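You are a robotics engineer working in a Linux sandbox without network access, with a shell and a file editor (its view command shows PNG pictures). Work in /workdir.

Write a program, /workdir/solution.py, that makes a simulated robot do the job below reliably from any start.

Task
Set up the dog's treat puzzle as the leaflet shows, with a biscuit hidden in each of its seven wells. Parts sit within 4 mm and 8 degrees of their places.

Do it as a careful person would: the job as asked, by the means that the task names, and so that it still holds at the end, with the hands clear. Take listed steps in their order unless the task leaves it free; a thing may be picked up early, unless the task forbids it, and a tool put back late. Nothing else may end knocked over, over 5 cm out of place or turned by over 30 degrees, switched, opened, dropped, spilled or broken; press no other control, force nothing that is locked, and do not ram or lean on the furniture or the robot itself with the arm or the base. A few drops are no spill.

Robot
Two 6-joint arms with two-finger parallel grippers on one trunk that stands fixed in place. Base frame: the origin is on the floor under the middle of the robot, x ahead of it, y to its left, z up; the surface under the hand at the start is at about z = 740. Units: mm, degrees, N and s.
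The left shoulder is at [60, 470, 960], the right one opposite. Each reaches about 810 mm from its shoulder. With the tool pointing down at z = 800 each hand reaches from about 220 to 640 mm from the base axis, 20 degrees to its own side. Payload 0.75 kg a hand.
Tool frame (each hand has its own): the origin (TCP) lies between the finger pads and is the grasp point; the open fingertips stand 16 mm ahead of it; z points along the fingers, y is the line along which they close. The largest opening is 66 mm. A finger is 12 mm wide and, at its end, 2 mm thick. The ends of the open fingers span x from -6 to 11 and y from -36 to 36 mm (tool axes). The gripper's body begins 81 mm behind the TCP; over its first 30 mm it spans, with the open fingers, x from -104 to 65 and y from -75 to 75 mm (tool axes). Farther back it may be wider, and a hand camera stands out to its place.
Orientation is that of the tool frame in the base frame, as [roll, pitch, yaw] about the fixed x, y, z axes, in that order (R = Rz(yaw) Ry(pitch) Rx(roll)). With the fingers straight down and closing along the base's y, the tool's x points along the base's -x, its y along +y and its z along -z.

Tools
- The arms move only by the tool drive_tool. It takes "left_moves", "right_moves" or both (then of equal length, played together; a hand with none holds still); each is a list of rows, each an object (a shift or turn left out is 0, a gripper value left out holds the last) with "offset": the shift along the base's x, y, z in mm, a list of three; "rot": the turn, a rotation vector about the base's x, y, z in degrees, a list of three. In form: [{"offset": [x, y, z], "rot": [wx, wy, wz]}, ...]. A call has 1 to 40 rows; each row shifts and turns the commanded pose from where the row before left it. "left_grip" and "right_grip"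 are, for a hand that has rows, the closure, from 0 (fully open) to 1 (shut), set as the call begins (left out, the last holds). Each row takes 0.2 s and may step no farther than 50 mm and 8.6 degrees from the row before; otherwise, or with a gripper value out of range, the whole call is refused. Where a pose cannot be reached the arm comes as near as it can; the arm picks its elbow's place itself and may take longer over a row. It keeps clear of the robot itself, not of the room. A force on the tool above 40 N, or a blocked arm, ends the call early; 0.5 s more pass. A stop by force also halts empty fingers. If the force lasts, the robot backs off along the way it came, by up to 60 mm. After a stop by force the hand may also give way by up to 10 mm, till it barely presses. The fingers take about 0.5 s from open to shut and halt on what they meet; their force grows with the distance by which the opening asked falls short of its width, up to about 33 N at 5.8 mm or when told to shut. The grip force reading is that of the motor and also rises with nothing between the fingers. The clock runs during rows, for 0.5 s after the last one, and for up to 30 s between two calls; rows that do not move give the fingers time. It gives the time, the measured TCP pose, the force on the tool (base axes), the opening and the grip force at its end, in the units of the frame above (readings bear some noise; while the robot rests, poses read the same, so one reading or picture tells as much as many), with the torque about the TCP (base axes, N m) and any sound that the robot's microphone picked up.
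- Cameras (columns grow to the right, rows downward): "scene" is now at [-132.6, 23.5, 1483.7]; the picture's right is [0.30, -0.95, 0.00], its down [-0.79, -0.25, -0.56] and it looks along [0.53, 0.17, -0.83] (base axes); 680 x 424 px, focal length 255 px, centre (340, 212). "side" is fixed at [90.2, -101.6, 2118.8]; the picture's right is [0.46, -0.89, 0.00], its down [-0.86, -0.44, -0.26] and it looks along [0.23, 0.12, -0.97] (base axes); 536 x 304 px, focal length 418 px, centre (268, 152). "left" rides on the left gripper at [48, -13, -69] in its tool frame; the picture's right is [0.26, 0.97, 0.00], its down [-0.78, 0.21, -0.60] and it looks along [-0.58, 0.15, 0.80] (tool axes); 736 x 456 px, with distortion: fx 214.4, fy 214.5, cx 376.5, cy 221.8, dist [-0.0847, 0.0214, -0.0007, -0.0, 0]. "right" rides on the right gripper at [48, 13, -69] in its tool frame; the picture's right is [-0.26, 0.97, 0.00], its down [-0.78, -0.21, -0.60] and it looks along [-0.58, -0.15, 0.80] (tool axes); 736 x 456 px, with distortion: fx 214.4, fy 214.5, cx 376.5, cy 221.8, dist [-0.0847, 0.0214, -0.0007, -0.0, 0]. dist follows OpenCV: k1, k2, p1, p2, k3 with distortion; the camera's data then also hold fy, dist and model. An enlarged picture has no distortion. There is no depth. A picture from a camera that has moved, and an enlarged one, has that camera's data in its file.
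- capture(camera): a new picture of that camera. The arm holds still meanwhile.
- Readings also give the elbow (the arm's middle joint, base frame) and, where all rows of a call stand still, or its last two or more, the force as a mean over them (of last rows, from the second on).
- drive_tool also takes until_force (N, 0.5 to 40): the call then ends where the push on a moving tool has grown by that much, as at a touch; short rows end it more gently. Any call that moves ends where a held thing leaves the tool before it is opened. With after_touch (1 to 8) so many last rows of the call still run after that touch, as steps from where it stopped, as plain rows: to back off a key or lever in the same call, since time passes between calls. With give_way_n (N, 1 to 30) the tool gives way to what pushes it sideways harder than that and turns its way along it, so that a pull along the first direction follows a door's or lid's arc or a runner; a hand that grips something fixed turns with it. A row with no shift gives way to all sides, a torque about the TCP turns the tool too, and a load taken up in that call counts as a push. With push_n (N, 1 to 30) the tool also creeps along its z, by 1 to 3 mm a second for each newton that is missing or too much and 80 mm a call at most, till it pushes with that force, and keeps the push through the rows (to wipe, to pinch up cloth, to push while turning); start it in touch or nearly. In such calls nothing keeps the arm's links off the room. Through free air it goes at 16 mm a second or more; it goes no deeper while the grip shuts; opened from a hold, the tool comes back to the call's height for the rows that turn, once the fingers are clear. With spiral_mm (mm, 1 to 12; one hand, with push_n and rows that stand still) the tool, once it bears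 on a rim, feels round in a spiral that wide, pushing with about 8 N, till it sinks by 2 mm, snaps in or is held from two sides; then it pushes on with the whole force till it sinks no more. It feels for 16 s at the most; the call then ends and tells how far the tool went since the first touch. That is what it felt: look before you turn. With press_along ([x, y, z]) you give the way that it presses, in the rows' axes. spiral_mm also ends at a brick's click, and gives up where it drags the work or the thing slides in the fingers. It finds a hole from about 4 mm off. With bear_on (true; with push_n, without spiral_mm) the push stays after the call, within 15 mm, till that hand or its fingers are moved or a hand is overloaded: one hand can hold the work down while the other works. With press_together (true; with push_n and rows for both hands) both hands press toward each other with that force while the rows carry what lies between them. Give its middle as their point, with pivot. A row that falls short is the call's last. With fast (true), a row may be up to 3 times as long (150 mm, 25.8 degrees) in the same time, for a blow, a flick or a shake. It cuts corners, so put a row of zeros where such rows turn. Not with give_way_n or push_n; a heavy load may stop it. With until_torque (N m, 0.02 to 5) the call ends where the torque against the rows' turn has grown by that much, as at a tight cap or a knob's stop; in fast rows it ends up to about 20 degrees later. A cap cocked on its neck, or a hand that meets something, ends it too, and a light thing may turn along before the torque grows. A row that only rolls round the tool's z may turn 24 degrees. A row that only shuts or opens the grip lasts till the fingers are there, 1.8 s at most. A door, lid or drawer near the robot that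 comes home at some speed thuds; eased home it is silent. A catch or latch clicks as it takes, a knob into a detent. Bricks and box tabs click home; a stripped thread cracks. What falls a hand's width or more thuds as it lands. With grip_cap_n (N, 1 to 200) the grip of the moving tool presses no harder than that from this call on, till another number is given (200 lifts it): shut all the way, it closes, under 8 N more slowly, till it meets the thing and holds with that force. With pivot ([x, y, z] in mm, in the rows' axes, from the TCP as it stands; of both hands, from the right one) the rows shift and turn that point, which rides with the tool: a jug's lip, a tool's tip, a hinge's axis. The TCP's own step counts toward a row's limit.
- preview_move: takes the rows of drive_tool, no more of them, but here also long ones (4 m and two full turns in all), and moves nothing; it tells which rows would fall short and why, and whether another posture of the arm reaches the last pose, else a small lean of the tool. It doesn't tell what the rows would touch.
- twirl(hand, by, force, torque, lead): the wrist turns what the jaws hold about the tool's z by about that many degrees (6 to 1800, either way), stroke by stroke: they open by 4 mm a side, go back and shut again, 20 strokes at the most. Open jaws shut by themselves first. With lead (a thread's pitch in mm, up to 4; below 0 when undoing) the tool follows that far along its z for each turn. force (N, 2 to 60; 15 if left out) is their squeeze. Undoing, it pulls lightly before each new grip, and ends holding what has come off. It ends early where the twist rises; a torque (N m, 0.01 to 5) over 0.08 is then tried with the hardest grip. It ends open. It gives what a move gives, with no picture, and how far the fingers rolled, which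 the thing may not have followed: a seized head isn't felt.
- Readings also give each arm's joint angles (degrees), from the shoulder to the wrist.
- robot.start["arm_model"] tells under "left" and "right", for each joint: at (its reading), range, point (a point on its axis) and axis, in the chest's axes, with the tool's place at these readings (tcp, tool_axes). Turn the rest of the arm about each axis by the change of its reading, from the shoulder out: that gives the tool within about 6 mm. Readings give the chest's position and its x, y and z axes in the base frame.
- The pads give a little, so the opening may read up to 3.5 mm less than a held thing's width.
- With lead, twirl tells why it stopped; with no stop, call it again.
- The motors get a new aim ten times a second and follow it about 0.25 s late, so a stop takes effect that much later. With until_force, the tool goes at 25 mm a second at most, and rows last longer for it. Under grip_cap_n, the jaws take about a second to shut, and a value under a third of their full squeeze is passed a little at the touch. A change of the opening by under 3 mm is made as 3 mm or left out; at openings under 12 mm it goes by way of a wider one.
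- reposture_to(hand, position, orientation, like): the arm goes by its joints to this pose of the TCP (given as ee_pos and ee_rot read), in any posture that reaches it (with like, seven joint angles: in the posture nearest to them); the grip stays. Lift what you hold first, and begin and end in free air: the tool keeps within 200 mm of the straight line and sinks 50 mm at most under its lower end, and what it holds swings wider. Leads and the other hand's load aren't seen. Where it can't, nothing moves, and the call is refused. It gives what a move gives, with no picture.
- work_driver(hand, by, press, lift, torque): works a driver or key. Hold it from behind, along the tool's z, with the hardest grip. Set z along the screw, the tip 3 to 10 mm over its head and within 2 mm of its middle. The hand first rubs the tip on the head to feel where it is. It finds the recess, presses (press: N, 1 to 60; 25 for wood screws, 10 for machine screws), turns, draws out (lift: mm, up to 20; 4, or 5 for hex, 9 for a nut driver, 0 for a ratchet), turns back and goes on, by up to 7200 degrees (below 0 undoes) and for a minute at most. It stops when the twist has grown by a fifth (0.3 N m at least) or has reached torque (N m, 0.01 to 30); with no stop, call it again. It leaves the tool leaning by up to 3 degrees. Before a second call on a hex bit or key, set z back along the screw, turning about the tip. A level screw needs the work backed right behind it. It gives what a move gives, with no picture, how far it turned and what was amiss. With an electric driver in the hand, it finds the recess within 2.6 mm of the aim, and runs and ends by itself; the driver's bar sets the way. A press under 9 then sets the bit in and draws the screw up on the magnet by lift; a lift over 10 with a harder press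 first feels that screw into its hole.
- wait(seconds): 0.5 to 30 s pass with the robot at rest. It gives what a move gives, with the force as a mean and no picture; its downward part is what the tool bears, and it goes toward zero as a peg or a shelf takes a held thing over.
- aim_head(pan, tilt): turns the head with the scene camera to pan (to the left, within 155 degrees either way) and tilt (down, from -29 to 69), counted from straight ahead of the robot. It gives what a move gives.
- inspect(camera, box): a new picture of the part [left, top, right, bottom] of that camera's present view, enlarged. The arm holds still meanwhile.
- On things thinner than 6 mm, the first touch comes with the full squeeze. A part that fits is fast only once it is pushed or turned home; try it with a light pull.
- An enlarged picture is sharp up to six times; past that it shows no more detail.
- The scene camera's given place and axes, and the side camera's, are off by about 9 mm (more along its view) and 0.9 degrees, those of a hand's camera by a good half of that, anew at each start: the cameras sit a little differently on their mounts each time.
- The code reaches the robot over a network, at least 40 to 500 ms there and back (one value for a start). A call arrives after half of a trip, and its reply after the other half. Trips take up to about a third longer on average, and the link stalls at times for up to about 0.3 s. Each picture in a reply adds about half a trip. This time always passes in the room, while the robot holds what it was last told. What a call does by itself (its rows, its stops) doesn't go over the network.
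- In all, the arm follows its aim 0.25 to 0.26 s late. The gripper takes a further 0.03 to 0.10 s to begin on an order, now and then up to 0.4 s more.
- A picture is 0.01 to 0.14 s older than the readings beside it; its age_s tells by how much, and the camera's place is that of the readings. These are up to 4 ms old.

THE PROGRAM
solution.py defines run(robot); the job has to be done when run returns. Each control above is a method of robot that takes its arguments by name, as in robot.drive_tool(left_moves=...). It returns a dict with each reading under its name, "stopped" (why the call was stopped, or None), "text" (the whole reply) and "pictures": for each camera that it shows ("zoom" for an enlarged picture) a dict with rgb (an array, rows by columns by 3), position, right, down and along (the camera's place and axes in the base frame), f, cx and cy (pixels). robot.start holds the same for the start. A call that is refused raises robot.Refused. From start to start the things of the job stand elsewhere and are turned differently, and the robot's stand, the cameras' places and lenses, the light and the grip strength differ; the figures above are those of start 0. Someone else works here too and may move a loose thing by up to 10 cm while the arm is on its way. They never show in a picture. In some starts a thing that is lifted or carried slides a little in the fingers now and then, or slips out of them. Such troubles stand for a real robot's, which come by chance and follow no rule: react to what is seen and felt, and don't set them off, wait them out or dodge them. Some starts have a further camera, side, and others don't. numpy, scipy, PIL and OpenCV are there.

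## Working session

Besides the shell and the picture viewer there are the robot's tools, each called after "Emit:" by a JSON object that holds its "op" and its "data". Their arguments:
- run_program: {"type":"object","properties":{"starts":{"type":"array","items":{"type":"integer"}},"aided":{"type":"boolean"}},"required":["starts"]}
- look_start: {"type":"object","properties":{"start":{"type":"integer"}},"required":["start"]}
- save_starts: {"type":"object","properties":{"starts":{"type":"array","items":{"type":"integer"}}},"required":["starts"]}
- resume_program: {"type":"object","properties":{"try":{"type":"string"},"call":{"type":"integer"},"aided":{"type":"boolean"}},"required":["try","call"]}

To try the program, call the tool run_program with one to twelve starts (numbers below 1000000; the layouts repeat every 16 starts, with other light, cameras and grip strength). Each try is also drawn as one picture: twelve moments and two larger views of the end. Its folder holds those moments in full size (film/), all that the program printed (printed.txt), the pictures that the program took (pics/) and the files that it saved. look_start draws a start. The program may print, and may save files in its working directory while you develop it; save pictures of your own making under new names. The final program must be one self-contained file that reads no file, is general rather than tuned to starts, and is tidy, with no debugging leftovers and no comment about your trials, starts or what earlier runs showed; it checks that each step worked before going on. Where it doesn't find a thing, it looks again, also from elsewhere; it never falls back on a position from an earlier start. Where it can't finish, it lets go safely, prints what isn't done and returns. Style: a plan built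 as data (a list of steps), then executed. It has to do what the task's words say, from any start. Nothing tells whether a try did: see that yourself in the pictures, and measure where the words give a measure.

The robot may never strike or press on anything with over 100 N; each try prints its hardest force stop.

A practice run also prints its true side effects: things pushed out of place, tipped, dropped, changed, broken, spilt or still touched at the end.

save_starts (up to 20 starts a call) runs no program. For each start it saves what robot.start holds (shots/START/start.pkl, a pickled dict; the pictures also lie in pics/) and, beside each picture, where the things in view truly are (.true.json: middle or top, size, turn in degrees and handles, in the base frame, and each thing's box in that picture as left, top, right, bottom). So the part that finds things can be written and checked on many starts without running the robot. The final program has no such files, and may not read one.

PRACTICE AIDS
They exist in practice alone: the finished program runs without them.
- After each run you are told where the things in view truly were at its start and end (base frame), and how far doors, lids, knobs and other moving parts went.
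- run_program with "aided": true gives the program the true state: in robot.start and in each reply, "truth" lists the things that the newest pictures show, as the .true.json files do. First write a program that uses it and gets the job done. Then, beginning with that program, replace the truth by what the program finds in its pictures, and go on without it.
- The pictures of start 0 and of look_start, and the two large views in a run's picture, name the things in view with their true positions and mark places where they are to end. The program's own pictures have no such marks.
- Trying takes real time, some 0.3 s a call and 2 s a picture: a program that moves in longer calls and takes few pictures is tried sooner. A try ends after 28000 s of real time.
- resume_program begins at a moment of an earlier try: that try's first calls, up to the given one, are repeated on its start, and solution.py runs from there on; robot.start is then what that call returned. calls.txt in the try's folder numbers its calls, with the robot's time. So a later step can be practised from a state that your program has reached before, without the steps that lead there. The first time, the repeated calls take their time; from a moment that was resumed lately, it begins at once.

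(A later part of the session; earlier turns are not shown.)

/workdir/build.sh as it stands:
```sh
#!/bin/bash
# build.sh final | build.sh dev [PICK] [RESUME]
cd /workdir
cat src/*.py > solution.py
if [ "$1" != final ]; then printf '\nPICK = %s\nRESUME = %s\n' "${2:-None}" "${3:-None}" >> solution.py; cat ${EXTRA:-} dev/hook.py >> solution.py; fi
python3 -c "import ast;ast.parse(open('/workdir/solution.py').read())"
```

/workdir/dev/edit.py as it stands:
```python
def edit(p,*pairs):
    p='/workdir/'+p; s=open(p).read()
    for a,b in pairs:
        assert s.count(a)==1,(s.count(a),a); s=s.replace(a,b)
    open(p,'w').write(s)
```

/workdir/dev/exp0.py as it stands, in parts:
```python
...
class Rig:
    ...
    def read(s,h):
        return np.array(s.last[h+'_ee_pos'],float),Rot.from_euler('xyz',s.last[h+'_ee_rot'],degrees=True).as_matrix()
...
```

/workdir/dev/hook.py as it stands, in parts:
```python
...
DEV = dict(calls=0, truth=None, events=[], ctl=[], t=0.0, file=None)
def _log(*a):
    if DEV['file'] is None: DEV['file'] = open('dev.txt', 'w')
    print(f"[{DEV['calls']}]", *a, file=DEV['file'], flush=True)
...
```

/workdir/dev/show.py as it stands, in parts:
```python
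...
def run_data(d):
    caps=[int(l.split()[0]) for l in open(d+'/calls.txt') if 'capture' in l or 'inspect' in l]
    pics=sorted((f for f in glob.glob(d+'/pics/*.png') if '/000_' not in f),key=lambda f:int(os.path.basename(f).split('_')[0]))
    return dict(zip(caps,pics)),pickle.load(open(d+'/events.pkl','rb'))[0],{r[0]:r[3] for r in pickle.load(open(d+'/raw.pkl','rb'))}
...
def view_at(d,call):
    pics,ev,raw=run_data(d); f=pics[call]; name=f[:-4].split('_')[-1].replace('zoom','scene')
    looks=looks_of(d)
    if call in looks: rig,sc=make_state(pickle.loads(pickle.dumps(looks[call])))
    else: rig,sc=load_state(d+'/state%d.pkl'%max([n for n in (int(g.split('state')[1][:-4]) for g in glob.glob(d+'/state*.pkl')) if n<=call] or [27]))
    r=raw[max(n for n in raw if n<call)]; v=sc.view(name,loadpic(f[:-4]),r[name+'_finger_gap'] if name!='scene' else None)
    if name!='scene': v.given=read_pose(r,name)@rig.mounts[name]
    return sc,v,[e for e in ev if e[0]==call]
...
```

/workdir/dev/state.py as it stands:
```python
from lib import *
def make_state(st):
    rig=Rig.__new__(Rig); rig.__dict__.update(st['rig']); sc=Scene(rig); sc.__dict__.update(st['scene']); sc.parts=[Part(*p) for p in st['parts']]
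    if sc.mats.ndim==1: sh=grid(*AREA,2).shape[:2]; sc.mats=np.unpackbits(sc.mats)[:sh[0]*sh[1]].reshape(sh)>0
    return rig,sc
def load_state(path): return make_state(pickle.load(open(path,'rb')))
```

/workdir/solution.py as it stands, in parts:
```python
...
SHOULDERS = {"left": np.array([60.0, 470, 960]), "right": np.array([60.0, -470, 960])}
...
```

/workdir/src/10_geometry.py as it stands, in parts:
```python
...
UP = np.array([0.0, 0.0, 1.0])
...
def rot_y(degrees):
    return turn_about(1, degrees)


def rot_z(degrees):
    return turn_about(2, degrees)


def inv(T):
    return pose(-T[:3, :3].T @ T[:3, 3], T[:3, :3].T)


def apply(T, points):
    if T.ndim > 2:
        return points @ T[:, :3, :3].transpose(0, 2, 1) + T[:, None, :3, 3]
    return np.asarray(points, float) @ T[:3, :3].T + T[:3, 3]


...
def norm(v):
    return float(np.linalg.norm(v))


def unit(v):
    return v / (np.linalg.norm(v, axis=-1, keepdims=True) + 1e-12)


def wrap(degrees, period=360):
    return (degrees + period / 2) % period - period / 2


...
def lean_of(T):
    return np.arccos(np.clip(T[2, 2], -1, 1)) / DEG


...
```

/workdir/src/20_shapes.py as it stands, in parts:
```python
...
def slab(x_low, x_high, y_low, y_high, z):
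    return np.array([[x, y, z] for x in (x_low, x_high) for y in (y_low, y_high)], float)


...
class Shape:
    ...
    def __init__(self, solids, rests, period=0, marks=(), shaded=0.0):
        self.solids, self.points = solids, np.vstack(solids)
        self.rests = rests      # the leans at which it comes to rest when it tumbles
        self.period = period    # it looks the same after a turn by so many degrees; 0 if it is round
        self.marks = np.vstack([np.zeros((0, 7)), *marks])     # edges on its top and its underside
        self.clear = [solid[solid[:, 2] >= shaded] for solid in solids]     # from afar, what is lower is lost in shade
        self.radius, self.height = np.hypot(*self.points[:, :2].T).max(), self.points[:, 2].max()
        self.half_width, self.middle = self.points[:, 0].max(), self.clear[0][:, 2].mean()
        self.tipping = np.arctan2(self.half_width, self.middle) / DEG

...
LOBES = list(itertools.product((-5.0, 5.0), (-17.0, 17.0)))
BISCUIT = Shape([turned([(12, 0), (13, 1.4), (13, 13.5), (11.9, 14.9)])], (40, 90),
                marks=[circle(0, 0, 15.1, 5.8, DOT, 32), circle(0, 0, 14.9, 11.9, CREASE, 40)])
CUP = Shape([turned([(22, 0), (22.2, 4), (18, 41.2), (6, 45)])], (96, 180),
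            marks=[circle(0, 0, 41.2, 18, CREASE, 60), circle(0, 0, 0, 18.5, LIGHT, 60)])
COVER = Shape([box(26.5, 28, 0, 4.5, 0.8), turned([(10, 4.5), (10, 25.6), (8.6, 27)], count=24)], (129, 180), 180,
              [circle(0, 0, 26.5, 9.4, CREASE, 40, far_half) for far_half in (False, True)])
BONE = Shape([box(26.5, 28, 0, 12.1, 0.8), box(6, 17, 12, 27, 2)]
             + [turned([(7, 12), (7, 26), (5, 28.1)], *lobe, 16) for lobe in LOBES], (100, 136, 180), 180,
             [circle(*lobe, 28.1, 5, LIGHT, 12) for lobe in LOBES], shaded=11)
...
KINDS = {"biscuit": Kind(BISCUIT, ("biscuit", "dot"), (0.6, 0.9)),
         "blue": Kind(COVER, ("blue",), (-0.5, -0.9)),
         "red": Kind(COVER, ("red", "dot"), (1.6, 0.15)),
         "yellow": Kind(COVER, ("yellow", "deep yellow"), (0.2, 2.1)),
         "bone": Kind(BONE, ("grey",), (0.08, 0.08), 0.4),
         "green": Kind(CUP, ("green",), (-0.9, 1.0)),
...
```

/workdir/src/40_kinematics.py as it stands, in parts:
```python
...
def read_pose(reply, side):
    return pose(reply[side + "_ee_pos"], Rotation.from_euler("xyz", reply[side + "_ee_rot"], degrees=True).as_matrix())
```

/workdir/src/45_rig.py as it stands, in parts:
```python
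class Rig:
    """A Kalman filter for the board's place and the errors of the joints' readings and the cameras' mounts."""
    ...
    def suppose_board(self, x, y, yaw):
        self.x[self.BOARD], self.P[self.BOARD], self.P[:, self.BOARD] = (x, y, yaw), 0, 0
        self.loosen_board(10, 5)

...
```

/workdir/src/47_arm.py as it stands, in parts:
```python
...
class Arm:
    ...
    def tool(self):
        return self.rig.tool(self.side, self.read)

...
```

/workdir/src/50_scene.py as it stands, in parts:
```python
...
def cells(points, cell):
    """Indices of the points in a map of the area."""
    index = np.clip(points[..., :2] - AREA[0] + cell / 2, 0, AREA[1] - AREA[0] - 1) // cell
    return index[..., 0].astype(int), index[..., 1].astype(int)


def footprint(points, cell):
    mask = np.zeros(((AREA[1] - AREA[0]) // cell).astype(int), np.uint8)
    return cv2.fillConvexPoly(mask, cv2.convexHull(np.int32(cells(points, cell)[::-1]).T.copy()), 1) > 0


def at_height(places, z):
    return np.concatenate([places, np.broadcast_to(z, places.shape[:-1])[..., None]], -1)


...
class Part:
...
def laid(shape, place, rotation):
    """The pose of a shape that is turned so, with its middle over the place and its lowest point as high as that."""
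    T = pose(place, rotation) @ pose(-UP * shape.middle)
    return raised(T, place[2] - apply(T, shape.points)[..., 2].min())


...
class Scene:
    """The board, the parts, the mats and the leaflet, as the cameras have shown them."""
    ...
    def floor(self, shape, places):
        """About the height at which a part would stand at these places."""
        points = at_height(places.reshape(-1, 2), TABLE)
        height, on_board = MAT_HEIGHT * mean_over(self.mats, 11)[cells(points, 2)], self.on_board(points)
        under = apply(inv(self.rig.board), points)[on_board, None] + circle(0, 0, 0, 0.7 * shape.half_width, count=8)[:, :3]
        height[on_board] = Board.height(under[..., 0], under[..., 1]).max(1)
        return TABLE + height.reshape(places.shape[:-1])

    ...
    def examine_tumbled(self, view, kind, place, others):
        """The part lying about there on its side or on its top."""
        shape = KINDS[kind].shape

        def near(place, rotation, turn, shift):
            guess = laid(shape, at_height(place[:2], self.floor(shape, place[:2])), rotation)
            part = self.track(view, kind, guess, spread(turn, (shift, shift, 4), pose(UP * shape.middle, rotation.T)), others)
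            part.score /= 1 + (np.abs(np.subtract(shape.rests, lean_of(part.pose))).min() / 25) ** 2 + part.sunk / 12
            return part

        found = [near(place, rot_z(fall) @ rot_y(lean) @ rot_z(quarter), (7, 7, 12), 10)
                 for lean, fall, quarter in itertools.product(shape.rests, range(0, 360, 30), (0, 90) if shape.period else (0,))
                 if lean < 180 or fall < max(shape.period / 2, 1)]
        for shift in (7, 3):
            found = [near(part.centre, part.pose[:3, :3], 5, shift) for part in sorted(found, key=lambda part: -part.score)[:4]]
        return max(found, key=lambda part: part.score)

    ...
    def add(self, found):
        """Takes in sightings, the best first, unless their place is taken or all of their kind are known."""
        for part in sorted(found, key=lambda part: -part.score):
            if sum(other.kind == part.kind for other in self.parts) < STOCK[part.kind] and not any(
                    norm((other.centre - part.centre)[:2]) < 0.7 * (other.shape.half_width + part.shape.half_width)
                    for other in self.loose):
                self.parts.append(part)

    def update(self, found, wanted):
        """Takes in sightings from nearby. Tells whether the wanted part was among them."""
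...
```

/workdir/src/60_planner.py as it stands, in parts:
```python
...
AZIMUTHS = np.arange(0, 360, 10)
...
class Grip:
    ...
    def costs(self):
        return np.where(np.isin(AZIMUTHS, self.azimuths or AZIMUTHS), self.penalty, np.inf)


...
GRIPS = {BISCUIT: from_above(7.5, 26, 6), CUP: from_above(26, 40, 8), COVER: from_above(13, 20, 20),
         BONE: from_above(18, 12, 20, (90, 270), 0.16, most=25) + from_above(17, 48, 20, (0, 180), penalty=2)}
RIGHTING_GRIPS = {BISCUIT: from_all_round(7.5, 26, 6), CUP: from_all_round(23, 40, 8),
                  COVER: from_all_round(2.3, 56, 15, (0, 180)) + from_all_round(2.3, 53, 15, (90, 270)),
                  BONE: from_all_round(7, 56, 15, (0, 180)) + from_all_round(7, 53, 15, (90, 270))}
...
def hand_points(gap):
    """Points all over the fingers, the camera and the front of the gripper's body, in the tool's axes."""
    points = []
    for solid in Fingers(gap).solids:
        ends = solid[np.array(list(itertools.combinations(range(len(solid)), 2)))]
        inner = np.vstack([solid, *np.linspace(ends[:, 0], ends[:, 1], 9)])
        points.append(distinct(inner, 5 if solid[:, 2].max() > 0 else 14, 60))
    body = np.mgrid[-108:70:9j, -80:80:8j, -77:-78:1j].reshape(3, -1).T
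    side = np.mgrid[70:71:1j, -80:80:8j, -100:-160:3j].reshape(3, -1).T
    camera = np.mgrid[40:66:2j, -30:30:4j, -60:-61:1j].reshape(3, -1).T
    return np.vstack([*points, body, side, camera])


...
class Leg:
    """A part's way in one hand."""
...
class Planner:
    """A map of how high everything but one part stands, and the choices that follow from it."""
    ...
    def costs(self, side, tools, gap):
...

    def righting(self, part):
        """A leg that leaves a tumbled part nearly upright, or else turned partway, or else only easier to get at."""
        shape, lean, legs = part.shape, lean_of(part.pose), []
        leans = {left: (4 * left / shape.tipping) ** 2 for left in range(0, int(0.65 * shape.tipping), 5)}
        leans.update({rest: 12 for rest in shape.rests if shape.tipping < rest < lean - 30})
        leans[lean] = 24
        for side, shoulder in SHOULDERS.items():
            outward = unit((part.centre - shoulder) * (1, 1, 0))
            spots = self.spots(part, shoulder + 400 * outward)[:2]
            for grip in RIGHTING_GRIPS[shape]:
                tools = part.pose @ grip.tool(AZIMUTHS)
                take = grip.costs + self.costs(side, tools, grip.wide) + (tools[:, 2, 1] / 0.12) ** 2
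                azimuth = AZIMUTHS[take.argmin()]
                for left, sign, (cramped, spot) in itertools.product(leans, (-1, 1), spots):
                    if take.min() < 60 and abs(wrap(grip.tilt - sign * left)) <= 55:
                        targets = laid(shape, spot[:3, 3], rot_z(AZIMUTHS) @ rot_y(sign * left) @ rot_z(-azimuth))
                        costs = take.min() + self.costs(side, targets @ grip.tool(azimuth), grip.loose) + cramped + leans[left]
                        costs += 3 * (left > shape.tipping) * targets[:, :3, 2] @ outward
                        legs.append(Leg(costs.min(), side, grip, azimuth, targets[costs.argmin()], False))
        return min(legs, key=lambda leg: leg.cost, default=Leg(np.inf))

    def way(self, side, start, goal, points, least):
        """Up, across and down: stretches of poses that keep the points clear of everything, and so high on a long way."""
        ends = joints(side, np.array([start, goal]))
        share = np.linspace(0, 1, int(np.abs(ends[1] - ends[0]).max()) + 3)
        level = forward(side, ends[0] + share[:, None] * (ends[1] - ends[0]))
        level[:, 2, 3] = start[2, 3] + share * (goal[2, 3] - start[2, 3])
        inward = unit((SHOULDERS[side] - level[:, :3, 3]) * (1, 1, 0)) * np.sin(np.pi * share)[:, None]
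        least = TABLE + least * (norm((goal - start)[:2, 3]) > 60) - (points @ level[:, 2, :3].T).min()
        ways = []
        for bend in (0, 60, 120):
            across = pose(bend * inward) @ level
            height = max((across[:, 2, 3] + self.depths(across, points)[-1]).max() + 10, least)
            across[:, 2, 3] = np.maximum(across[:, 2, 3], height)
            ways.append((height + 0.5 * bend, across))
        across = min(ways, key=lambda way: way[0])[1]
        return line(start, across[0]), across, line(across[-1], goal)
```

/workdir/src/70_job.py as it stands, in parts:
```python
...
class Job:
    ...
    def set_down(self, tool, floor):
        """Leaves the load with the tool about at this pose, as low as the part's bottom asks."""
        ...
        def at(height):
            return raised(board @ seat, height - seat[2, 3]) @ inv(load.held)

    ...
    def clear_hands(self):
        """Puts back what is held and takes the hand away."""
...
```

```bash
cd /workdir && cat > dev/topple.py <<'EOF'

# ================================================================ DEV: drop parts on purpose
TOPPLE = [("biscuit", 90), ("green", 100), ("orange", 100), ("blue", 115), ("bone", 100), None, ("orange", 178), ("biscuit", 178), None]
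def _topple(job, kind, lean):
    best = []
    for part in [p for p in job.scene.loose if p.kind == kind and (lean_of(p.pose) > 60) == (lean > 170) and not getattr(p, 'used', 0)]:
        pl = Planner(job.scene, part)
        for side, shoulder in SHOULDERS.items():
            outward = unit((part.centre - shoulder) * (1, 1, 0))
            spots = pl.spots(part, shoulder + 460 * outward)[:3]
            for grip in (RIGHTING_GRIPS if lean > 170 else GRIPS)[part.shape]:
                if part.shape is BONE and grip.width < 20: continue
                tools = part.pose @ grip.tool(AZIMUTHS)
                take = grip.costs + pl.costs(side, tools, grip.wide) + (lean > 170) * (tools[:, 2, 1] / 0.12) ** 2
                az = AZIMUTHS[take.argmin()]
                if take.min() > 25: continue
                for sign, (cramped, spot), h in itertools.product((-1, 1), spots, (2, 25, 50)):
                    targets = laid(part.shape, spot[:3, 3] + UP * h, rot_z(AZIMUTHS) @ rot_y(sign * lean) @ rot_z(-az))
                    c = take.min() + pl.costs(side, targets @ grip.tool(az), grip.loose) + 3 * cramped + h / 8
                    best.append((Leg(c.min(), side, grip, az, targets[c.argmin()], False), part))
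    if not best: return _log('TOPPLE none', kind)
    leg, part = min(best, key=lambda x: x[0].cost)
    _log('TOPPLE', kind, lean, leg.cost, leg.side, leg.grip.tilt, Part(kind, leg.target).bottom)
    if leg.cost > 35: return
    route = Planner.route; Planner.route = lambda *a: leg
    try:
        for _ in range(2):
            if job.take(part, leg, None): break
        else: return
    finally: Planner.route = route
    job.set_down(leg.target @ inv(job.load.held), Part(kind, leg.target).bottom); part.used = 1
_stock = Job.take_stock
def _first_stock(self):
    Job.take_stock = _stock; _stock(self); kinds = set()
    for todo in TOPPLE:
        if todo is None:
            self.scene.fallen |= kinds; self.scene.failures.clear(); _stock(self); continue
        kinds.add(todo[0])
        try: _topple(self, *todo)
        except Setback: self.clear_hands()
Job.take_stock = _first_stock
EOF
EXTRA=dev/topple.py ./build.sh dev "(0,7,8,13,14,15,16,17)"
```

```text
(no output)
```

Emit:
{"op": "run_program", "data": {"starts": [9,14], "aided": true}}

```text
start 9: the program ran to its end; ended at 1142 s after 338 calls; force stops 1, the hardest at 40 N; side effects: none; picture: runs/016_start9/film.png
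truly, at the start (base frame, mm): dog puzzle board middle [450.0, -10.0, 759.0], turned -90.0 degrees; round dog biscuit middle [311.0, -122.0, 747.0], turned 156.0 degrees; round dog biscuit middle [491.0, -265.0, 754.0], turned 147.0 degrees; round dog biscuit middle [612.0, -189.0, 747.0], turned -6.0 degrees; round dog biscuit middle [284.0, -252.0, 747.0], turned -63.0 degrees; round dog biscuit middle [404.0, -291.0, 754.0], turned 90.0 degrees; round dog biscuit middle [431.0, -342.0, 754.0], turned 72.0 degrees; round dog biscuit middle [576.0, -71.0, 747.0], turned -153.0 degrees; blue sliding cover middle [421.0, 189.0, 760.0], turned -88.0 degrees; red sliding cover middle [457.0, 390.0, 753.0], turned 14.0 degrees; yellow sliding cover middle [315.0, -56.0, 753.0], turned -6.0 degrees; bone stop block middle [337.0, 425.0, 754.0], turned 86.0 degrees; green hiding cup middle [528.0, 320.0, 769.0], turned 102.0 degrees; orange hiding cup middle [276.0, 252.0, 768.0], turned 169.0 degrees; orange hiding cup middle [572.0, -460.0, 762.0], turned 26.0 degrees; green hiding cup middle [707.0, -286.0, 762.0], turned -21.0 degrees
truly, at the end (base frame, mm): dog puzzle board middle [450.0, -10.0, 759.0], turned -90.0 degrees; round dog biscuit middle [495.0, 86.0, 757.0], turned -171.0 degrees; round dog biscuit middle [491.0, -265.0, 754.0], turned 147.0 degrees; round dog biscuit middle [450.0, -299.0, 754.0], turned -119.0 degrees; round dog biscuit middle [284.0, -252.0, 747.0], turned -63.0 degrees; round dog biscuit middle [403.0, -291.0, 754.0], turned 90.0 degrees; round dog biscuit middle [431.0, -342.0, 754.0], turned 72.0 degrees; round dog biscuit middle [576.0, -71.0, 747.0], turned -153.0 degrees; blue sliding cover middle [408.0, 71.0, 781.0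], turned 90.0 degrees; red sliding cover middle [457.0, 390.0, 753.0], turned 14.0 degrees; yellow sliding cover middle [315.0, -56.0, 753.0], turned -6.0 degrees; bone stop block middle [457.0, 494.0, 757.0], turned 179.0 degrees; green hiding cup middle [468.0, 264.0, 767.0], turned -28.0 degrees; orange hiding cup middle [276.0, 252.0, 768.0], turned 169.0 degrees; orange hiding cup middle [459.0, -426.0, 762.0], turned -133.0 degrees; green hiding cup middle [707.0, -286.0, 762.0], turned -21.0 degrees
Stopped: no way was found to put bone to (80.3, -43.0). Not done: put bone to (80.3, -43.0); put green to (-96.0, 46.0); put orange to (-32.0, 46.0); put orange to (32.0, 46.0); put green to (96.0, 46.0)

start 14: the program ran to its end; ended at 878 s after 298 calls; force stops 0; side effects: none; picture: runs/016_start14/film.png
truly, at the start (base frame, mm): dog puzzle board middle [446.0, 11.0, 759.0], turned -90.0 degrees; round dog biscuit middle [451.0, -475.0, 747.0], turned -103.0 degrees; round dog biscuit middle [272.0, -142.0, 747.0], turned -76.0 degrees; round dog biscuit middle [318.0, -19.0, 747.0], turned -52.0 degrees; round dog biscuit middle [286.0, 85.0, 747.0], turned -48.0 degrees; round dog biscuit middle [402.0, -280.0, 754.0], turned 90.0 degrees; round dog biscuit middle [317.0, -322.0, 754.0], turned -39.0 degrees; round dog biscuit middle [645.0, -482.0, 747.0], turned 153.0 degrees; blue sliding cover middle [440.0, 205.0, 760.0], turned -90.0 degrees; red sliding cover middle [309.0, 223.0, 760.0], turned -83.0 degrees; yellow sliding cover middle [461.0, 444.0, 753.0], turned -112.0 degrees; bone stop block middle [340.0, 348.0, 760.0], turned -77.0 degrees; green hiding cup middle [554.0, 359.0, 766.0], turned 1.0 degrees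; orange hiding cup middle [604.0, 126.0, 762.0], turned 80.0 degrees; orange hiding cup middle [506.0, -302.0, 769.0], turned -149.0 degrees; green hiding cup middle [603.0, 51.0, 762.0], turned -32.0 degrees
truly, at the end (base frame, mm): dog puzzle board middle [446.0, 11.0, 759.0], turned -90.0 degrees; round dog biscuit middle [451.0, -475.0, 747.0], turned -103.0 degrees; round dog biscuit middle [272.0, -142.0, 747.0], turned -76.0 degrees; round dog biscuit middle [318.0, -19.0, 747.0], turned -52.0 degrees; round dog biscuit middle [492.0, 107.0, 757.0], turned -29.0 degrees; round dog biscuit middle [398.0, -281.0, 754.0], turned 91.0 degrees; round dog biscuit middle [317.0, -322.0, 754.0], turned -39.0 degrees; round dog biscuit middle [494.0, -469.0, 753.0], turned 39.0 degrees; blue sliding cover middle [405.0, 93.0, 781.0], turned -90.0 degrees; red sliding cover middle [309.0, 223.0, 760.0], turned -83.0 degrees; yellow sliding cover middle [458.0, 444.0, 753.0], turned -112.0 degrees; bone stop block middle [454.0, 274.0, 761.0], turned -82.0 degrees; green hiding cup middle [554.0, 359.0, 766.0], turned 1.0 degrees; orange hiding cup middle [604.0, 126.0, 762.0], turned 80.0 degrees; orange hiding cup middle [428.0, -263.0, 769.0], turned 76.0 degrees; green hiding cup middle [382.0, 260.0, 767.0], turned -41.0 degrees
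Stopped: no way was found to put bone to (80.3, -43.0). Not done: put bone to (80.3, -43.0); put green to (-96.0, 46.0); put orange to (-32.0, 46.0); put orange to (32.0, 46.0); put green to (96.0, 46.0)
```

```bash
cd /workdir && for r in 016_start9 016_start14; do echo == $r; dev/sq $r 27 400 "found\|track\| move\|follow\|gap\|reposture\|board \|REPLY drive_tool None" | sed -E "s/SURVEY ([0-9]+) .*/SURVEY \1/" | cut -c1-170; done
```

```text
== 016_start9
[27] TOPPLE biscuit 90 5.504046119348533 right 45 749.0
[27] TAKE biscuit 0.79 at [192.8 166.5 0. ] lean 0.0 yaw 89.5 right tilt 45 cost 5.5 final False
[34] TOOK ('right', 45, 80, 5.5, False)
[40] TOPPLE green 100 6.799147423908381 left 50 749.0
[40] TAKE green 0.83 at [-318.2 93. 5.6] lean 5.0 yaw 89.5 left tilt 50 cost 6.8 final False
[48] TOOK ('left', 50, 260, 6.8, False)
[55] TOPPLE orange 100 8.230153315405413 right 45 765.0
[55] TAKE orange 0.81 at [465.3 125. -1.3] lean 2.9 yaw 89.5 right tilt 45 cost 8.2 final False
[62] TOOK ('right', 45, 100, 8.2, False)
[69] TOPPLE blue 115 13.733176141976248 left 45 797.0
[69] TAKE blue 0.96 at [-187.6 -18.9 7. ] lean 0.0 yaw 1.0 left tilt 45 cost 13.7 final False
[77] TOOK ('left', 45, 290, 13.7, False)
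[84] TOPPLE bone 100 12.66745309127217 left -20 790.0
[84] TAKE bone 0.97 at [-424.7 -99.5 -0.1] lean 0.1 yaw -5.2 left tilt -20 cost 12.7 final False
[91] TOOK ('left', -20, 180, 12.7, False)
[112] SURVEY 15
[112] TUMBLED biscuit 0.93 at [281.6 6.2 19.8] lean 91.0 yaw -1.7 true [289. 6. 12.6] tilt 90
[112] TUMBLED blue 0.88 at [-235.8 -68.2 31. ] lean 128.1 yaw -35.2 true [-228. -74. 8.5] tilt 127 yaw -39
[112] TUMBLED bone 0.61 at [-477.6 177.7 26.9] lean 134.1 yaw -3.6 true [-455. 170. 2.9] tilt 134 yaw -2
[112] TOPPLE none orange
[112] TOPPLE biscuit 178 3.4385382403122784 right -135 749.0
[112] TAKE biscuit 0.93 at [281.6 6.2 19.8] lean 91.0 yaw -1.7 right tilt -135 cost 3.4 final False
[118] SETBACK stopped in row 5 (right hand): the force on the tool passed its limit at 40 N (the readings are from after the stop); the commanded pose is now the measured
[131] SURVEY 15
[131] TUMBLED biscuit 0.92 at [281.6 5.9 19.9] lean 90.7 yaw -1.9 true [289. 6. 12.6] tilt 90
[131] TUMBLED blue 0.89 at [-235.9 -67.9 30.6] lean 128.6 yaw -36.8 true [-228. -74. 8.5] tilt 127 yaw -39
[131] TUMBLED bone 0.62 at [-477.8 177.1 26.8] lean 133.9 yaw -1.2 true [-455. 170. 2.9] tilt 134 yaw -2
[131] STEP 0 put biscuit to (-96.0, 46.0) t 414 cpu 183 real 539
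[131] TAKE biscuit 0.92 at [281.6 5.9 19.9] lean 90.7 yaw -1.9 right tilt -55 cost 2.9 final False
[137] TOOK ('right', 55, 0, 3.9, False)
[144] STEP 0 put biscuit to (-96.0, 46.0) t 517 cpu 190 real 602
[144] TAKE biscuit 0.84 at [111.5 -140.2 0.3] lean 5.9 yaw 89.5 left tilt 25 cost 2.9 final True
[151] TOOK ('left', 20, 290, 2.4, True)
[156] FIT biscuit True 5
[159] SEAT biscuit [-96.2 44.8]
[159] STEP 1 put blue to (80.3, -43.0) t 571 cpu 206 real 670
[159] TAKE blue 0.89 at [-235.8 -67.7 30.6] lean 128.6 yaw -36.9 left tilt 85 cost 12.5 final False
[167] TOOK ('left', 85, 0, 11.8, False)
[174] STEP 1 put blue to (80.3, -43.0) t 621 cpu 213 real 721
[174] TAKE blue 0.94 at [-233.1 -71. 26.2] lean 48.0 yaw -53.0 left tilt 15 cost 0.8 final False
[183] TOOK ('left', 25, 220, 2.4, True)
[188] FIT blue True 5
[191] SEAT blue [78.8 -42.8]
[191] STEP 2 slide blue to (-81.0, -43.0) t 670 cpu 220 real 771
[197] SEAT blue [59.7 -41.9]
[199] SEAT blue [0.7 -43. ]
[201] SEAT blue [-57.4 -43.1]
[203] SEAT blue [-79.4 -42.5]
[205] SEAT blue [-80.6 -42.5]
[207] STEP 3 put bone to (80.3, -43.0) t 704 cpu 225 real 821
[207] TAKE bone 0.62 at [-477.3 178.3 26.8] lean 133.9 yaw -1.3 left tilt -145 cost 9.6 final False
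[214] TOOK ('left', -145, 180, 9.6, False)
[220] STEP 3 put bone to (80.3, -43.0) t 751 cpu 237 real 873
[220] TAKE bone 0.98 at [-489.1 18.2 27.2] lean 100.0 yaw -89.0 left tilt -85 cost 6.6 final False
[226] TOOK ('left', -175, 0, 9.9, False)
[232] STEP 3 put bone to (80.3, -43.0) t 794 cpu 252 real 924
[232] TAKE bone 0.99 at [-490.5 21.2 27.7] lean 137.0 yaw 89.4 left tilt -145 cost 9.0 final False
[239] TOOK ('left', -145, 180, 9.1, False)
[245] STEP 3 put bone to (80.3, -43.0) t 834 cpu 265 real 969
[245] TAKE bone 0.79 at [-490.6 -1. 26.9] lean 100.3 yaw 89.4 left tilt -85 cost 7.0 final False
[251] TOOK ('left', -175, 0, 10.0, False)
[257] STEP 3 put bone to (80.3, -43.0) t 877 cpu 281 real 1021
[257] TAKE bone 0.99 at [-490.8 22.2 27.6] lean 136.6 yaw 88.3 left tilt -135 cost 9.1 final False
[263] TOOK ('left', -145, 180, 9.1, False)
[269] STEP 3 put bone to (80.3, -43.0) t 919 cpu 297 real 1074
[269] TAKE bone 0.77 at [-492.6 22.9 28. ] lean 100.5 yaw 89.0 left tilt -85 cost 6.7 final False
[275] TOOK ('left', -175, 0, 9.9, False)
[281] STEP 3 put bone to (80.3, -43.0) t 962 cpu 313 real 1124
[281] TAKE bone 0.99 at [-492.7 -4.9 28.2] lean 136.7 yaw 89.3 left tilt -145 cost 9.1 final False
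[287] TOOK ('left', -145, 180, 9.1, False)
[293] STEP 3 put bone to (80.3, -43.0) t 1003 cpu 328 real 1172
[293] TAKE bone 0.85 at [-495.5 23.9 28.8] lean 101.1 yaw 89.4 left tilt -85 cost 6.7 final False
[299] TOOK ('left', -175, 0, 10.0, False)
[305] STEP 3 put bone to (80.3, -43.0) t 1044 cpu 342 real 1219
[305] TAKE bone 0.99 at [-502.5 16.9 27.1] lean 135.9 yaw 89.0 left tilt -135 cost 9.1 final False
[312] TOOK ('left', -135, 180, 9.1, False)
[318] STEP 3 put bone to (80.3, -43.0) t 1086 cpu 356 real 1266
[318] TAKE bone 0.89 at [-502.1 45.4 27.7] lean 100.7 yaw 89.2 left tilt -85 cost 6.4 final False
[327] TOOK ('left', -175, 0, 9.9, False)
[338] END t 1142 cpu 370 real 1326

== 016_start14
[27] TOPPLE biscuit 90 5.963238162659035 right 45 742.0
[27] TAKE biscuit 0.83 at [491.2 192. -0.1] lean 0.0 yaw 89.5 right tilt 45 cost 6.0 final False
[34] TOOK ('right', 45, 70, 6.0, False)
[41] TOPPLE green 100 9.110877480169579 left 30 797.0
[41] TAKE green 0.80 at [-41.5 158.5 -1.4] lean 7.1 yaw 89.5 left tilt 30 cost 9.1 final False
[49] TOOK ('left', 30, 300, 9.1, False)
[56] TOPPLE orange 100 8.481683383588175 right 40 772.0
[56] TAKE orange 0.89 at [313. 58.8 5.4] lean 5.2 yaw 89.5 right tilt 40 cost 8.5 final False
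[65] TOOK ('right', 40, 110, 8.5, False)
[72] TOPPLE blue 115 53.24394503657779 left 40 797.0
[72] TOPPLE bone 100 13.750366375015371 left 30 797.0
[72] TAKE bone 0.55 at [-339.6 -102.3 2.2] lean 4.1 yaw 11.6 left tilt 30 cost 13.8 final False
[80] TOOK ('left', 30, 180, 13.8, False)
[100] SURVEY 15
[100] TUMBLED green 0.81 at [-264.8 -45.8 24.7] lean 96.8 yaw -50.6 true [-250. -64. 4.5] tilt 96
[100] TUMBLED bone 0.60 at [-328.1 40.8 40.9] lean 129.4 yaw -76.8 true [-308. 47. 9.9] tilt 134 yaw 0
[100] TOPPLE none orange
[100] TOPPLE none biscuit
[108] SURVEY 15
[108] TUMBLED biscuit 0.96 at [474.3 45.4 11.9] lean 88.3 yaw 42.3 true [480. 48. 5.5] tilt 90
[108] TUMBLED green 0.80 at [-264.8 -46.3 25.7] lean 97.8 yaw -49.3 true [-250. -64. 4.5] tilt 96
[108] TUMBLED bone 0.60 at [-328. 40.8 41. ] lean 129.4 yaw -76.8 true [-308. 47. 9.9] tilt 134 yaw 0
[108] STEP 0 put biscuit to (-96.0, 46.0) t 319 cpu 162 real 439
[108] TAKE biscuit 0.84 at [-72.7 -161.1 -0.1] lean 0.0 yaw 89.6 left tilt 0 cost 1.7 final True
[114] TOOK ('left', 0, 300, 1.7, True)
[119] FIT biscuit True 5
[122] SEAT biscuit [-96. 44.9]
[122] STEP 1 put blue to (80.3, -43.0) t 400 cpu 166 real 480
[122] TAKE blue 0.98 at [-194.1 -8.1 7.1] lean 0.0 yaw 0.2 left tilt 20 cost 1.3 final True
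[130] TOOK ('left', 20, 200, 1.3, True)
[137] FIT blue True 7
[140] SEAT blue [77.9 -43.4]
[140] STEP 2 slide blue to (-81.0, -43.0) t 437 cpu 171 real 521
[146] SEAT blue [58.9 -42.8]
[148] SEAT blue [-1.9 -42.7]
[150] SEAT blue [-61.9 -42.8]
[152] SEAT blue [-78.3 -42.9]
[154] SEAT blue [-78.6 -42.7]
[156] SEAT blue [-78.6 -42.6]
[158] SEAT blue [-81. -42.6]
[160] STEP 3 put bone to (80.3, -43.0) t 472 cpu 176 real 571
[160] TAKE bone 0.60 at [-327.5 39.9 41. ] lean 129.4 yaw -76.6 left tilt 85 cost 10.2 final False
[168] TOOK ('left', -125, 180, 10.2, False)
[174] STEP 3 put bone to (80.3, -43.0) t 523 cpu 185 real 627
[174] TAKE bone 0.96 at [-261. 33.8 35.5] lean 99.6 yaw 70.1 left tilt -85 cost 7.2 final False
[181] TOOK ('left', -165, 90, 12.7, False)
[187] STEP 3 put bone to (80.3, -43.0) t 564 cpu 195 real 676
[187] TAKE bone 0.98 at [-261.3 29.5 42.8] lean 135.9 yaw -31.5 left tilt -125 cost 9.1 final False
[193] TOOK ('left', -165, 270, 10.4, False)
[199] STEP 3 put bone to (80.3, -43.0) t 600 cpu 207 real 720
[199] TAKE bone 0.98 at [-260.1 33.6 42.8] lean 136.8 yaw -20.9 left tilt -125 cost 9.1 final False
[205] TOOK ('left', -165, 270, 10.3, False)
[211] STEP 3 put bone to (80.3, -43.0) t 634 cpu 217 real 763
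[211] TAKE bone 0.97 at [-259.6 32.9 43. ] lean 136.5 yaw -29.5 left tilt -125 cost 9.1 final False
[219] TOOK ('left', -165, 270, 10.4, False)
[225] STEP 3 put bone to (80.3, -43.0) t 672 cpu 229 real 808
[225] TAKE bone 0.98 at [-258.8 32.9 43.8] lean 137.1 yaw -29.7 left tilt -125 cost 9.1 final False
[234] TOOK ('left', -165, 90, 10.4, False)
[240] STEP 3 put bone to (80.3, -43.0) t 712 cpu 240 real 854
[240] TAKE bone 0.98 at [-259.4 33.2 42.9] lean 136.8 yaw -29.5 left tilt -125 cost 9.1 final False
[246] TOOK ('left', -165, 270, 10.4, False)
[252] STEP 3 put bone to (80.3, -43.0) t 747 cpu 251 real 897
[252] TAKE bone 0.98 at [-258.9 33.3 42.9] lean 136.3 yaw -30.0 left tilt -125 cost 9.1 final False
[260] TOOK ('left', -165, 270, 10.4, False)
[266] STEP 3 put bone to (80.3, -43.0) t 787 cpu 264 real 942
[266] TAKE bone 0.97 at [-260.6 31. 42.8] lean 136.1 yaw -29.4 left tilt -125 cost 9.1 final False
[274] TOOK ('left', -165, 270, 10.4, False)
[280] STEP 3 put bone to (80.3, -43.0) t 828 cpu 278 real 991
[280] TAKE bone 0.97 at [-259.8 30.9 42.9] lean 135.5 yaw -29.6 left tilt -125 cost 9.1 final False
[287] TOOK ('left', -175, 90, 10.7, False)
[298] END t 878 cpu 293 real 1047
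```

```bash
cd /workdir && dev/sq 016_start9 214 234 "follow\|board \|REPLY drive_tool None\|  track.* 0\.[0-5]" | grep -v "track" | cut -c1-170; dev/sq 016_start9 112 119 "track\|board \|REPLY drive_tool None" | cut -c1-400;  dev/sq 016_start14 168 194 "follow\|board \|REPLY drive_tool None\|track\|move" | cut -c1-170; python3 dev/show.py 016_start9:216:w 016_start9:222:w 016_start9:228:w 016_start9:234:w 016_start14:170:w 016_start14:176:w 016_start14:183:w 016_start14:189:w
```

```text
[214] gap 0 -> 55.3 force 12.8 moved [-0.2 -0. -0.4]
[214] TOOK ('left', -145, 180, 9.6, False)
[217] move left [-1.7 -0. -13.3 0.1 0.6 -0.1] -> [3.7 -0.3 1.4 -0.1 -1.1 0.1] F [1.3 0.2 1.5]
[218] move left [-3.7 0.3 -6.9 0.1 1.1 -0.1] -> [0.2 0.5 -0.5 -0.1 -0.2 0.1] F [-3.1 0.5 2.3]
[219] gap 63 -> 63.4 force 0.1 moved [-0.1 0.5 -0.2]
[220] STEP 3 put bone to (80.3, -43.0) t 751 cpu 237 real 873
[220] TAKE bone 0.98 at [-489.1 18.2 27.2] lean 100.0 yaw -89.0 left tilt -85 cost 6.6 final False
[222] found bone 0.99 at [-490.5 -15.7 27.7] lean 179.3 yaw 19.4 true [-491. -15. -0.1] tilt 180 yaw 87
[225] move left [0.4 1. -19.3 0.1 -0.1 -0. ] -> [-0.6 0.4 -0.3 -0.2 0.3 -0.2] F [-0.1 0. 2.9]
[226] gap 0 -> 55.3 force 12.7 moved [-0.4 -0.3 -0.9]
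[226] TOOK ('left', -175, 0, 9.9, False)
[229] move left [-0.5 -0. -13.1 0.1 0.4 -0.2] -> [1.6 -0.3 1. -0.2 -0.8 -0.1] F [-5. -0.1 2.5]
[230] move left [-1.6 0.3 -6.5 0.2 0.8 0.1] -> [0.6 -0. 1. -0.2 -0.5 -0.1] F [-5. 0.1 2.7]
[231] gap 63 -> 63.4 force 0.2 moved [-0.1 0.5 -0.5]
[232] STEP 3 put bone to (80.3, -43.0) t 794 cpu 252 real 924
[232] TAKE bone 0.99 at [-490.5 21.2 27.7] lean 137.0 yaw 89.4 left tilt -145 cost 9.0 final False
[234] found bone 0.79 at [-492.3 23. 25.8] lean 133.9 yaw 88.0 true [-493. 13. 2.9] tilt 134 yaw 87

[112] SURVEY 15 front 254.0 [('red', 0.96), ('bis', 0.93), ('blu', 0.88), ('bis', 0.84), ('ora', 0.84), ('ora', 0.82), ('bis', 0.81), ('bis', 0.81), ('bis', 0.81), ('bis', 0.8), ('gre', 0.8)
[112] TUMBLED biscuit 0.93 at [281.6 6.2 19.8] lean 91.0 yaw -1.7 true [289. 6. 12.6] tilt 90
[112] TUMBLED blue 0.88 at [-235.8 -68.2 31. ] lean 128.1 yaw -35.2 true [-228. -74. 8.5] tilt 127 yaw -39
[112] TUMBLED bone 0.61 at [-477.6 177.7 26.9] lean 134.1 yaw -3.6 true [-455. 170. 2.9] tilt 134 yaw -2
[112] TOPPLE none orange
[112] TOPPLE biscuit 178 3.4385382403122784 right -135 749.0
[112] TAKE biscuit 0.93 at [281.6 6.2 19.8] lean 91.0 yaw -1.7 right tilt -135 cost 3.4 final False
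[113] follow right [463.1 -281.1 821.1] -> [-0.6 -3.3 -1.5 0.1 0.5 -0.4] q [39. 47. 73. -34. 94. -40.]
[114] found biscuit 0.83 at [253.6 42.8 8.9] lean 5.9 yaw 89.5 true [255. 41. 6.5] tilt 0
[114] found biscuit 0.82 at [331. -17.7 7.2] lean 0.0 yaw 89.5 true [332. -19. 6.5] tilt 0
[114] found biscuit 0.95 at [281.1 7.9 20. ] lean 89.2 yaw -1.0 true [289. 6. 12.6] tilt 90
[115] follow right [464.8 -280.3 790. ] -> [0.6 -0.4 -0.2 0.2 -0.2 -0.2] q [39. 52. 71. -35. 92. -40.]
[117] move right [-0.8 0.5 -25.2 -0.2 0.2 0.2] -> [4.5 -2.2 6. 1. -0.3 0.1] F [-2.7 -3. 5.9]
[118] REPLY drive_tool stopped in row 5 (right hand): the force on the tool passed its limit at 40 N (the readings are from after the stop); the commanded pose is now the measured one time_s
[118] SETBACK stopped in row 5 (right hand): the force on the tool passed its limit at 40 N (the readings are from after the stop); the commanded pose is now the measured one
[119] gap 51.3 -> 51.4 force 0.1 moved [-0.1 -0.1 0.4]

[168] TOOK ('left', -125, 180, 10.2, False)
[174] STEP 3 put bone to (80.3, -43.0) t 523 cpu 185 real 627
[174] TAKE bone 0.96 at [-261. 33.8 35.5] lean 99.6 yaw 70.1 left tilt -85 cost 7.2 final False
[176] found bone 0.98 at [-275.1 -9.8 36.6] lean 178.7 yaw -19.3 true [-275. -8. 6.9] tilt 180 yaw 73
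[176] found green 0.90 at [-345.7 108.4 3.8] lean 11.1 yaw 89.7 true [-348. 108. 3.5] tilt 11
[181] TOOK ('left', -165, 90, 12.7, False)
[187] STEP 3 put bone to (80.3, -43.0) t 564 cpu 195 real 676
[187] TAKE bone 0.98 at [-261.3 29.5 42.8] lean 135.9 yaw -31.5 left tilt -125 cost 9.1 final False
[189] found bone 0.98 at [-272.9 12. 36.9] lean 179.8 yaw 39.1 true [-273. 14. 6.9] tilt 180 yaw -31
[189] found green 0.88 at [-346.7 109.5 1.7] lean 10.7 yaw 89.8 true [-348. 108. 3.5] tilt 11
[193] TOOK ('left', -165, 270, 10.4, False)
```

```bash
cd /workdir && cat > dev/t15.py <<'EOF'
from show import *
d='runs/016_start9'; sc,v,ev=view_at(d,116); pics,_,raw=run_data(d)
for n in (115,117,118):
    r=raw[n]; T=sc.rig.tool('right',read_pose(r,'right')); P=hand_points(43); Q=apply(T,P)
    print(n,T[:3,3],'z axis',T[:3,2],'x',T[:3,0],'y',T[:3,1],r['right_wrist_force'],r['right_moment'],r['right_finger_gap'])
    part=min(sc.loose,key=lambda p:norm(p.centre-T[:3,3])); pl=Planner(sc,part); h=pl.maps[0][cells(Q,2)]-Q[:,2]
    for i in np.argsort(-h)[:3]: print('   ',P[i],Q[i],h[i])
    print('   part in tool',apply(inv(T),part.centre), (inv(T)@part.pose)[:3,2])
EOF
python3 dev/t15.py; python3 dev/show.py 016_start9:114:w 016_start9:116:w 016_start9:116
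```

```text
115 [ 465.39 -280.71  789.85] z axis [-0.01 -0.71 -0.7 ] x [ 0.02 -0.7   0.71] y [-1.   -0.01  0.02] [-1.1, -0.8, 2.0] [-0.09, 0.11, -0.08] 44.3
    [-108.  -80.  -77.] [ 543.64 -149.36  764.99] -24.993837130485645
    [-108.    -57.14  -77.  ] [ 520.79 -149.59  765.43] -25.433113438745295
    [-108.    -34.29  -77.  ] [ 497.94 -149.81  765.87] -25.872389747004945
   part in tool [-13.81   0.07  28.44] [ 0.71 -0.    0.7 ]
117 [ 469.05 -282.44  770.71] z axis [-0.   -0.7  -0.71] x [ 0.02 -0.71  0.7 ] y [-1.   -0.01  0.02] [-2.7, -3.0, 5.9] [0.07, 0.19, -0.14] 44.3
    [-11.35 -24.1  -14.  ] [ 492.9  -264.17  772.26] -7.3245942801977435
    [-108.  -80.  -77.] [ 546.75 -150.39  747.94] -7.937945936615961
    [-108.    -57.14  -77.  ] [ 523.9  -150.73  748.3 ] -8.29841890648845
   part in tool [-1.23  4.16 13.83] [0.72 0.   0.69]
118 [ 470.06 -283.53  769.92] z axis [ 0.   -0.7  -0.71] x [ 0.02 -0.71  0.7 ] y [-1.   -0.01  0.01] [-2.3, -1.4, 0.3] [0.07, -0.04, 0.03] 44.3
    [-11.35 -24.1  -14.  ] [ 493.94 -265.29  771.56] -6.627375863967245
    [-108.  -80.  -77.] [ 547.96 -151.53  747.57] -7.565823605775336
    [-108.    -57.14  -77.  ] [ 525.1  -151.84  747.87] -7.870101868040592
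   part in tool [-1.44  5.19 12.5 ] [0.72 0.   0.69]
```

View /workdir/pics/m1.png

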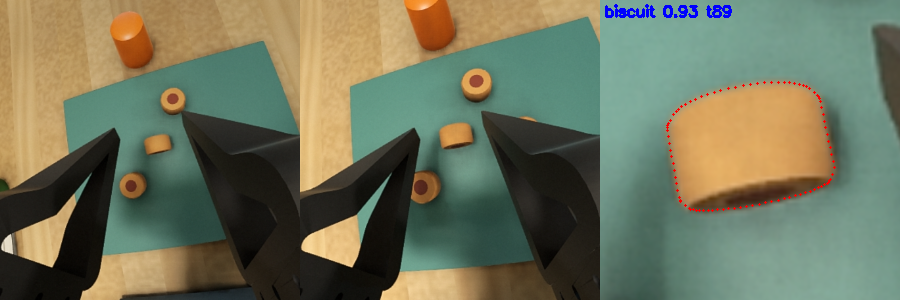

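```bash
cd /workdir && cat > /tmp/e1.py <<'EOF'
import sys; sys.path.insert(0,'dev')
from edit import edit
edit('src/20_shapes.py',
("# the leans at which it comes to rest when it tumbles","# how it comes to rest when it tumbles: its lean, and the azimuth that it fell towards"),
("(40, 90),\n","[(90, 0)],\n"),
("(96, 180),\n","[(96, 0), (180, 0)],\n"),
("(129, 180), 180,\n              [","[(128, 0), (127, 90), (180, 0)], 180,\n              ["),
("(100, 136, 180), 180,","[(134, 0), (106, 90), (180, 0)], 180,"))
edit('src/50_scene.py',
("(np.abs(np.subtract(shape.rests, lean_of(part.pose))).min() / 25)","(min(abs(lean - lean_of(part.pose)) for lean, _ in shape.rests) / 25)"),
('''rot_y(lean) @ rot_z(quarter), (7, 7, 12), 10)
                 for lean, fall, quarter in itertools.product(shape.rests, range(0, 360, 30), (0, 90) if shape.period else (0,))
                 if lean < 180 or fall < max(shape.period / 2, 1)]''','''rot_y(lean) @ rot_z(-azimuth), (7, 7, 12), 10)
                 for lean, azimuth in shape.rests for fall in range(0, 360 if lean < 180 else shape.period or 1, 30)]'''))
s=open('src/60_planner.py').read()
a=s.index('    def righting'); b=s.index('    def way(')
s=s[:a]+'''    def righting(self, part):
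        """A leg that leaves a tumbled part nearly upright, or else turned partway, or else only easier to get at."""
        shape, lean, legs = part.shape, lean_of(part.pose), []
        for side, shoulder in SHOULDERS.items():
            outward = unit((part.centre - shoulder) * (1, 1, 0))
            spots = self.spots(part, shoulder + 420 * outward)[:2]
            for grip in RIGHTING_GRIPS[shape]:
                tools = part.pose @ grip.tool(AZIMUTHS)
                take = grip.costs + self.costs(side, tools, grip.wide) + (tools[:, 2, 1] / 0.12) ** 2
                azimuth = AZIMUTHS[take.argmin()]
                leans = {left: (4 * left / shape.tipping) ** 2 for left in range(0, int(0.8 * shape.tipping), 5)}
                leans.update({rest: 22 for rest, towards in shape.rests
                              if rest < lean - 35 and (not shape.period or towards == azimuth % shape.period)})
                leans[lean] = 34
                for left, sign, (cramped, spot) in itertools.product(leans, (-1, 1), spots):
                    if take.min() < 60 and abs(wrap(grip.tilt - sign * left)) <= 55:
                        targets = laid(shape, spot[:3, 3], rot_z(AZIMUTHS) @ rot_y(sign * left) @ rot_z(-azimuth))
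                        costs = take.min() + self.costs(side, targets @ grip.tool(azimuth), grip.loose) + cramped + leans[left]
                        costs += 3 * (left > shape.tipping) * targets[:, :3, 2] @ outward
                        legs.append(Leg(costs.min(), side, grip, azimuth, targets[costs.argmin()], False))
        return min(legs, key=lambda leg: leg.cost, default=Leg(np.inf))

'''+s[b:]
s=s.replace("body = np.mgrid[-108:70:9j,","body = np.mgrid[-116:70:9j,")
open('src/60_planner.py','w').write(s)
EOF
python3 /tmp/e1.py; cat > dev/t16.py <<'EOF'
"""righting plans for each rest pose at several places/orientations"""
from lib import *
log,ctl,st=pickle.load(open(f'runs/006_start14/log.pkl','rb'))
rig=Rig(st); sc=Scene(rig); rig.suppose_board(450,0,-90); sc.front=250
for y in (250,-280): sc.mats|=footprint(slab(310,570,y-90,y+90,0),2)
rng=np.random.default_rng(1)
for kind in sys.argv[1:]:
    shape=KINDS[kind].shape
    for lean,az in shape.rests:
        out=[]
        for k in range(8):
            xy=np.array([rng.uniform(290,650),rng.choice([-1,1])*rng.uniform(170,450)]) if k<6 else np.array([rng.choice([310,590]),rng.uniform(-100,100)])
            p=Part(kind,laid(shape,at_height(xy,sc.floor(shape,xy)),rot_z(rng.uniform(0,360))@rot_y(lean)@rot_z(-az))); sc.parts=[p]; seq=[]
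            for n in range(5):
                if lean_of(p.pose)<.8*shape.tipping: break
                leg=Planner(sc,p).righting(p)
                if not leg.safe: seq.append('X'); break
                seq.append(f'{lean_of(leg.target):.0f}({leg.cost:.0f})'); p.pose=leg.target
            out.append('>'.join(seq))
        print(kind,lean,az,' | '.join(out))
EOF
python3 dev/t16.py biscuit green blue bone
```

```text
biscuit 90 0 30(6) | 30(6) | 30(6) | 30(6) | 15(3) | 15(4) | 25(5) | 20(4)
green 96 0 25(15) | 25(7) | 96(33)>10(5) | 15(4) | 10(3) | 10(5) | 20(14) | 96(35)>10(5)
green 180 0 96(25)>20(5) | 96(21)>30(11) | 96(21)>25(10) | 96(21)>30(11) | 96(25)>5(4) | 96(25)>15(4) | 96(23)>10(5) | 96(22)>10(5)
blue 128 0 55(8) | 128(33)>128(32)>128(32)>128(32)>128(32) | 128(32)>128(32)>128(32)>128(32)>128(32) | 50(8) | 128(32)>128(32)>128(32)>128(32)>128(32) | 60(10) | 60(11) | X
blue 127 90 60(15) | X | 40(6) | 60(10) | 60(10) | 40(6) | 127(33)>60(10) | 55(10)
blue 180 0 128(21)>128(32)>128(32)>128(32)>128(32) | 127(20)>127(32)>127(32)>127(32)>127(32) | 127(20)>127(32)>127(32)>127(32)>127(32) | 127(20)>60(10) | 127(20)>65(23) | 128(20)>60(10) | 128(20)>128(32)>60(12) | 128(20)>128(32)>60(12)
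bone 134 0 134(33)>50(12) | 134(32)>134(32)>134(32)>134(32)>134(32) | 134(32)>134(32)>134(32)>134(32)>134(32) | 134(35)>50(11) | 50(12) | 134(34)>134(32)>134(32)>134(32)>134(32) | 134(32)>134(32)>134(32)>134(32)>134(32) | 134(32)>134(32)>134(32)>134(32)>134(32)
bone 106 90 25(6) | 106(32)>40(7) | 25(4) | 30(5) | 25(4) | 25(4) | X | 15(6)
bone 180 0 134(20)>134(32)>134(32)>134(32)>134(32) | 134(20)>134(32)>134(32)>134(32)>134(32) | 134(21)>134(32)>134(32)>134(32)>134(32) | 134(20)>134(32)>134(32)>134(32)>134(32) | 134(21)>134(32)>134(32)>134(32)>134(32) | 134(20)>134(32)>134(32)>134(32)>134(32) | 134(21)>134(32)>134(32)>134(32)>134(32) | 134(21)>134(32)>134(32)>134(32)>134(32)
```

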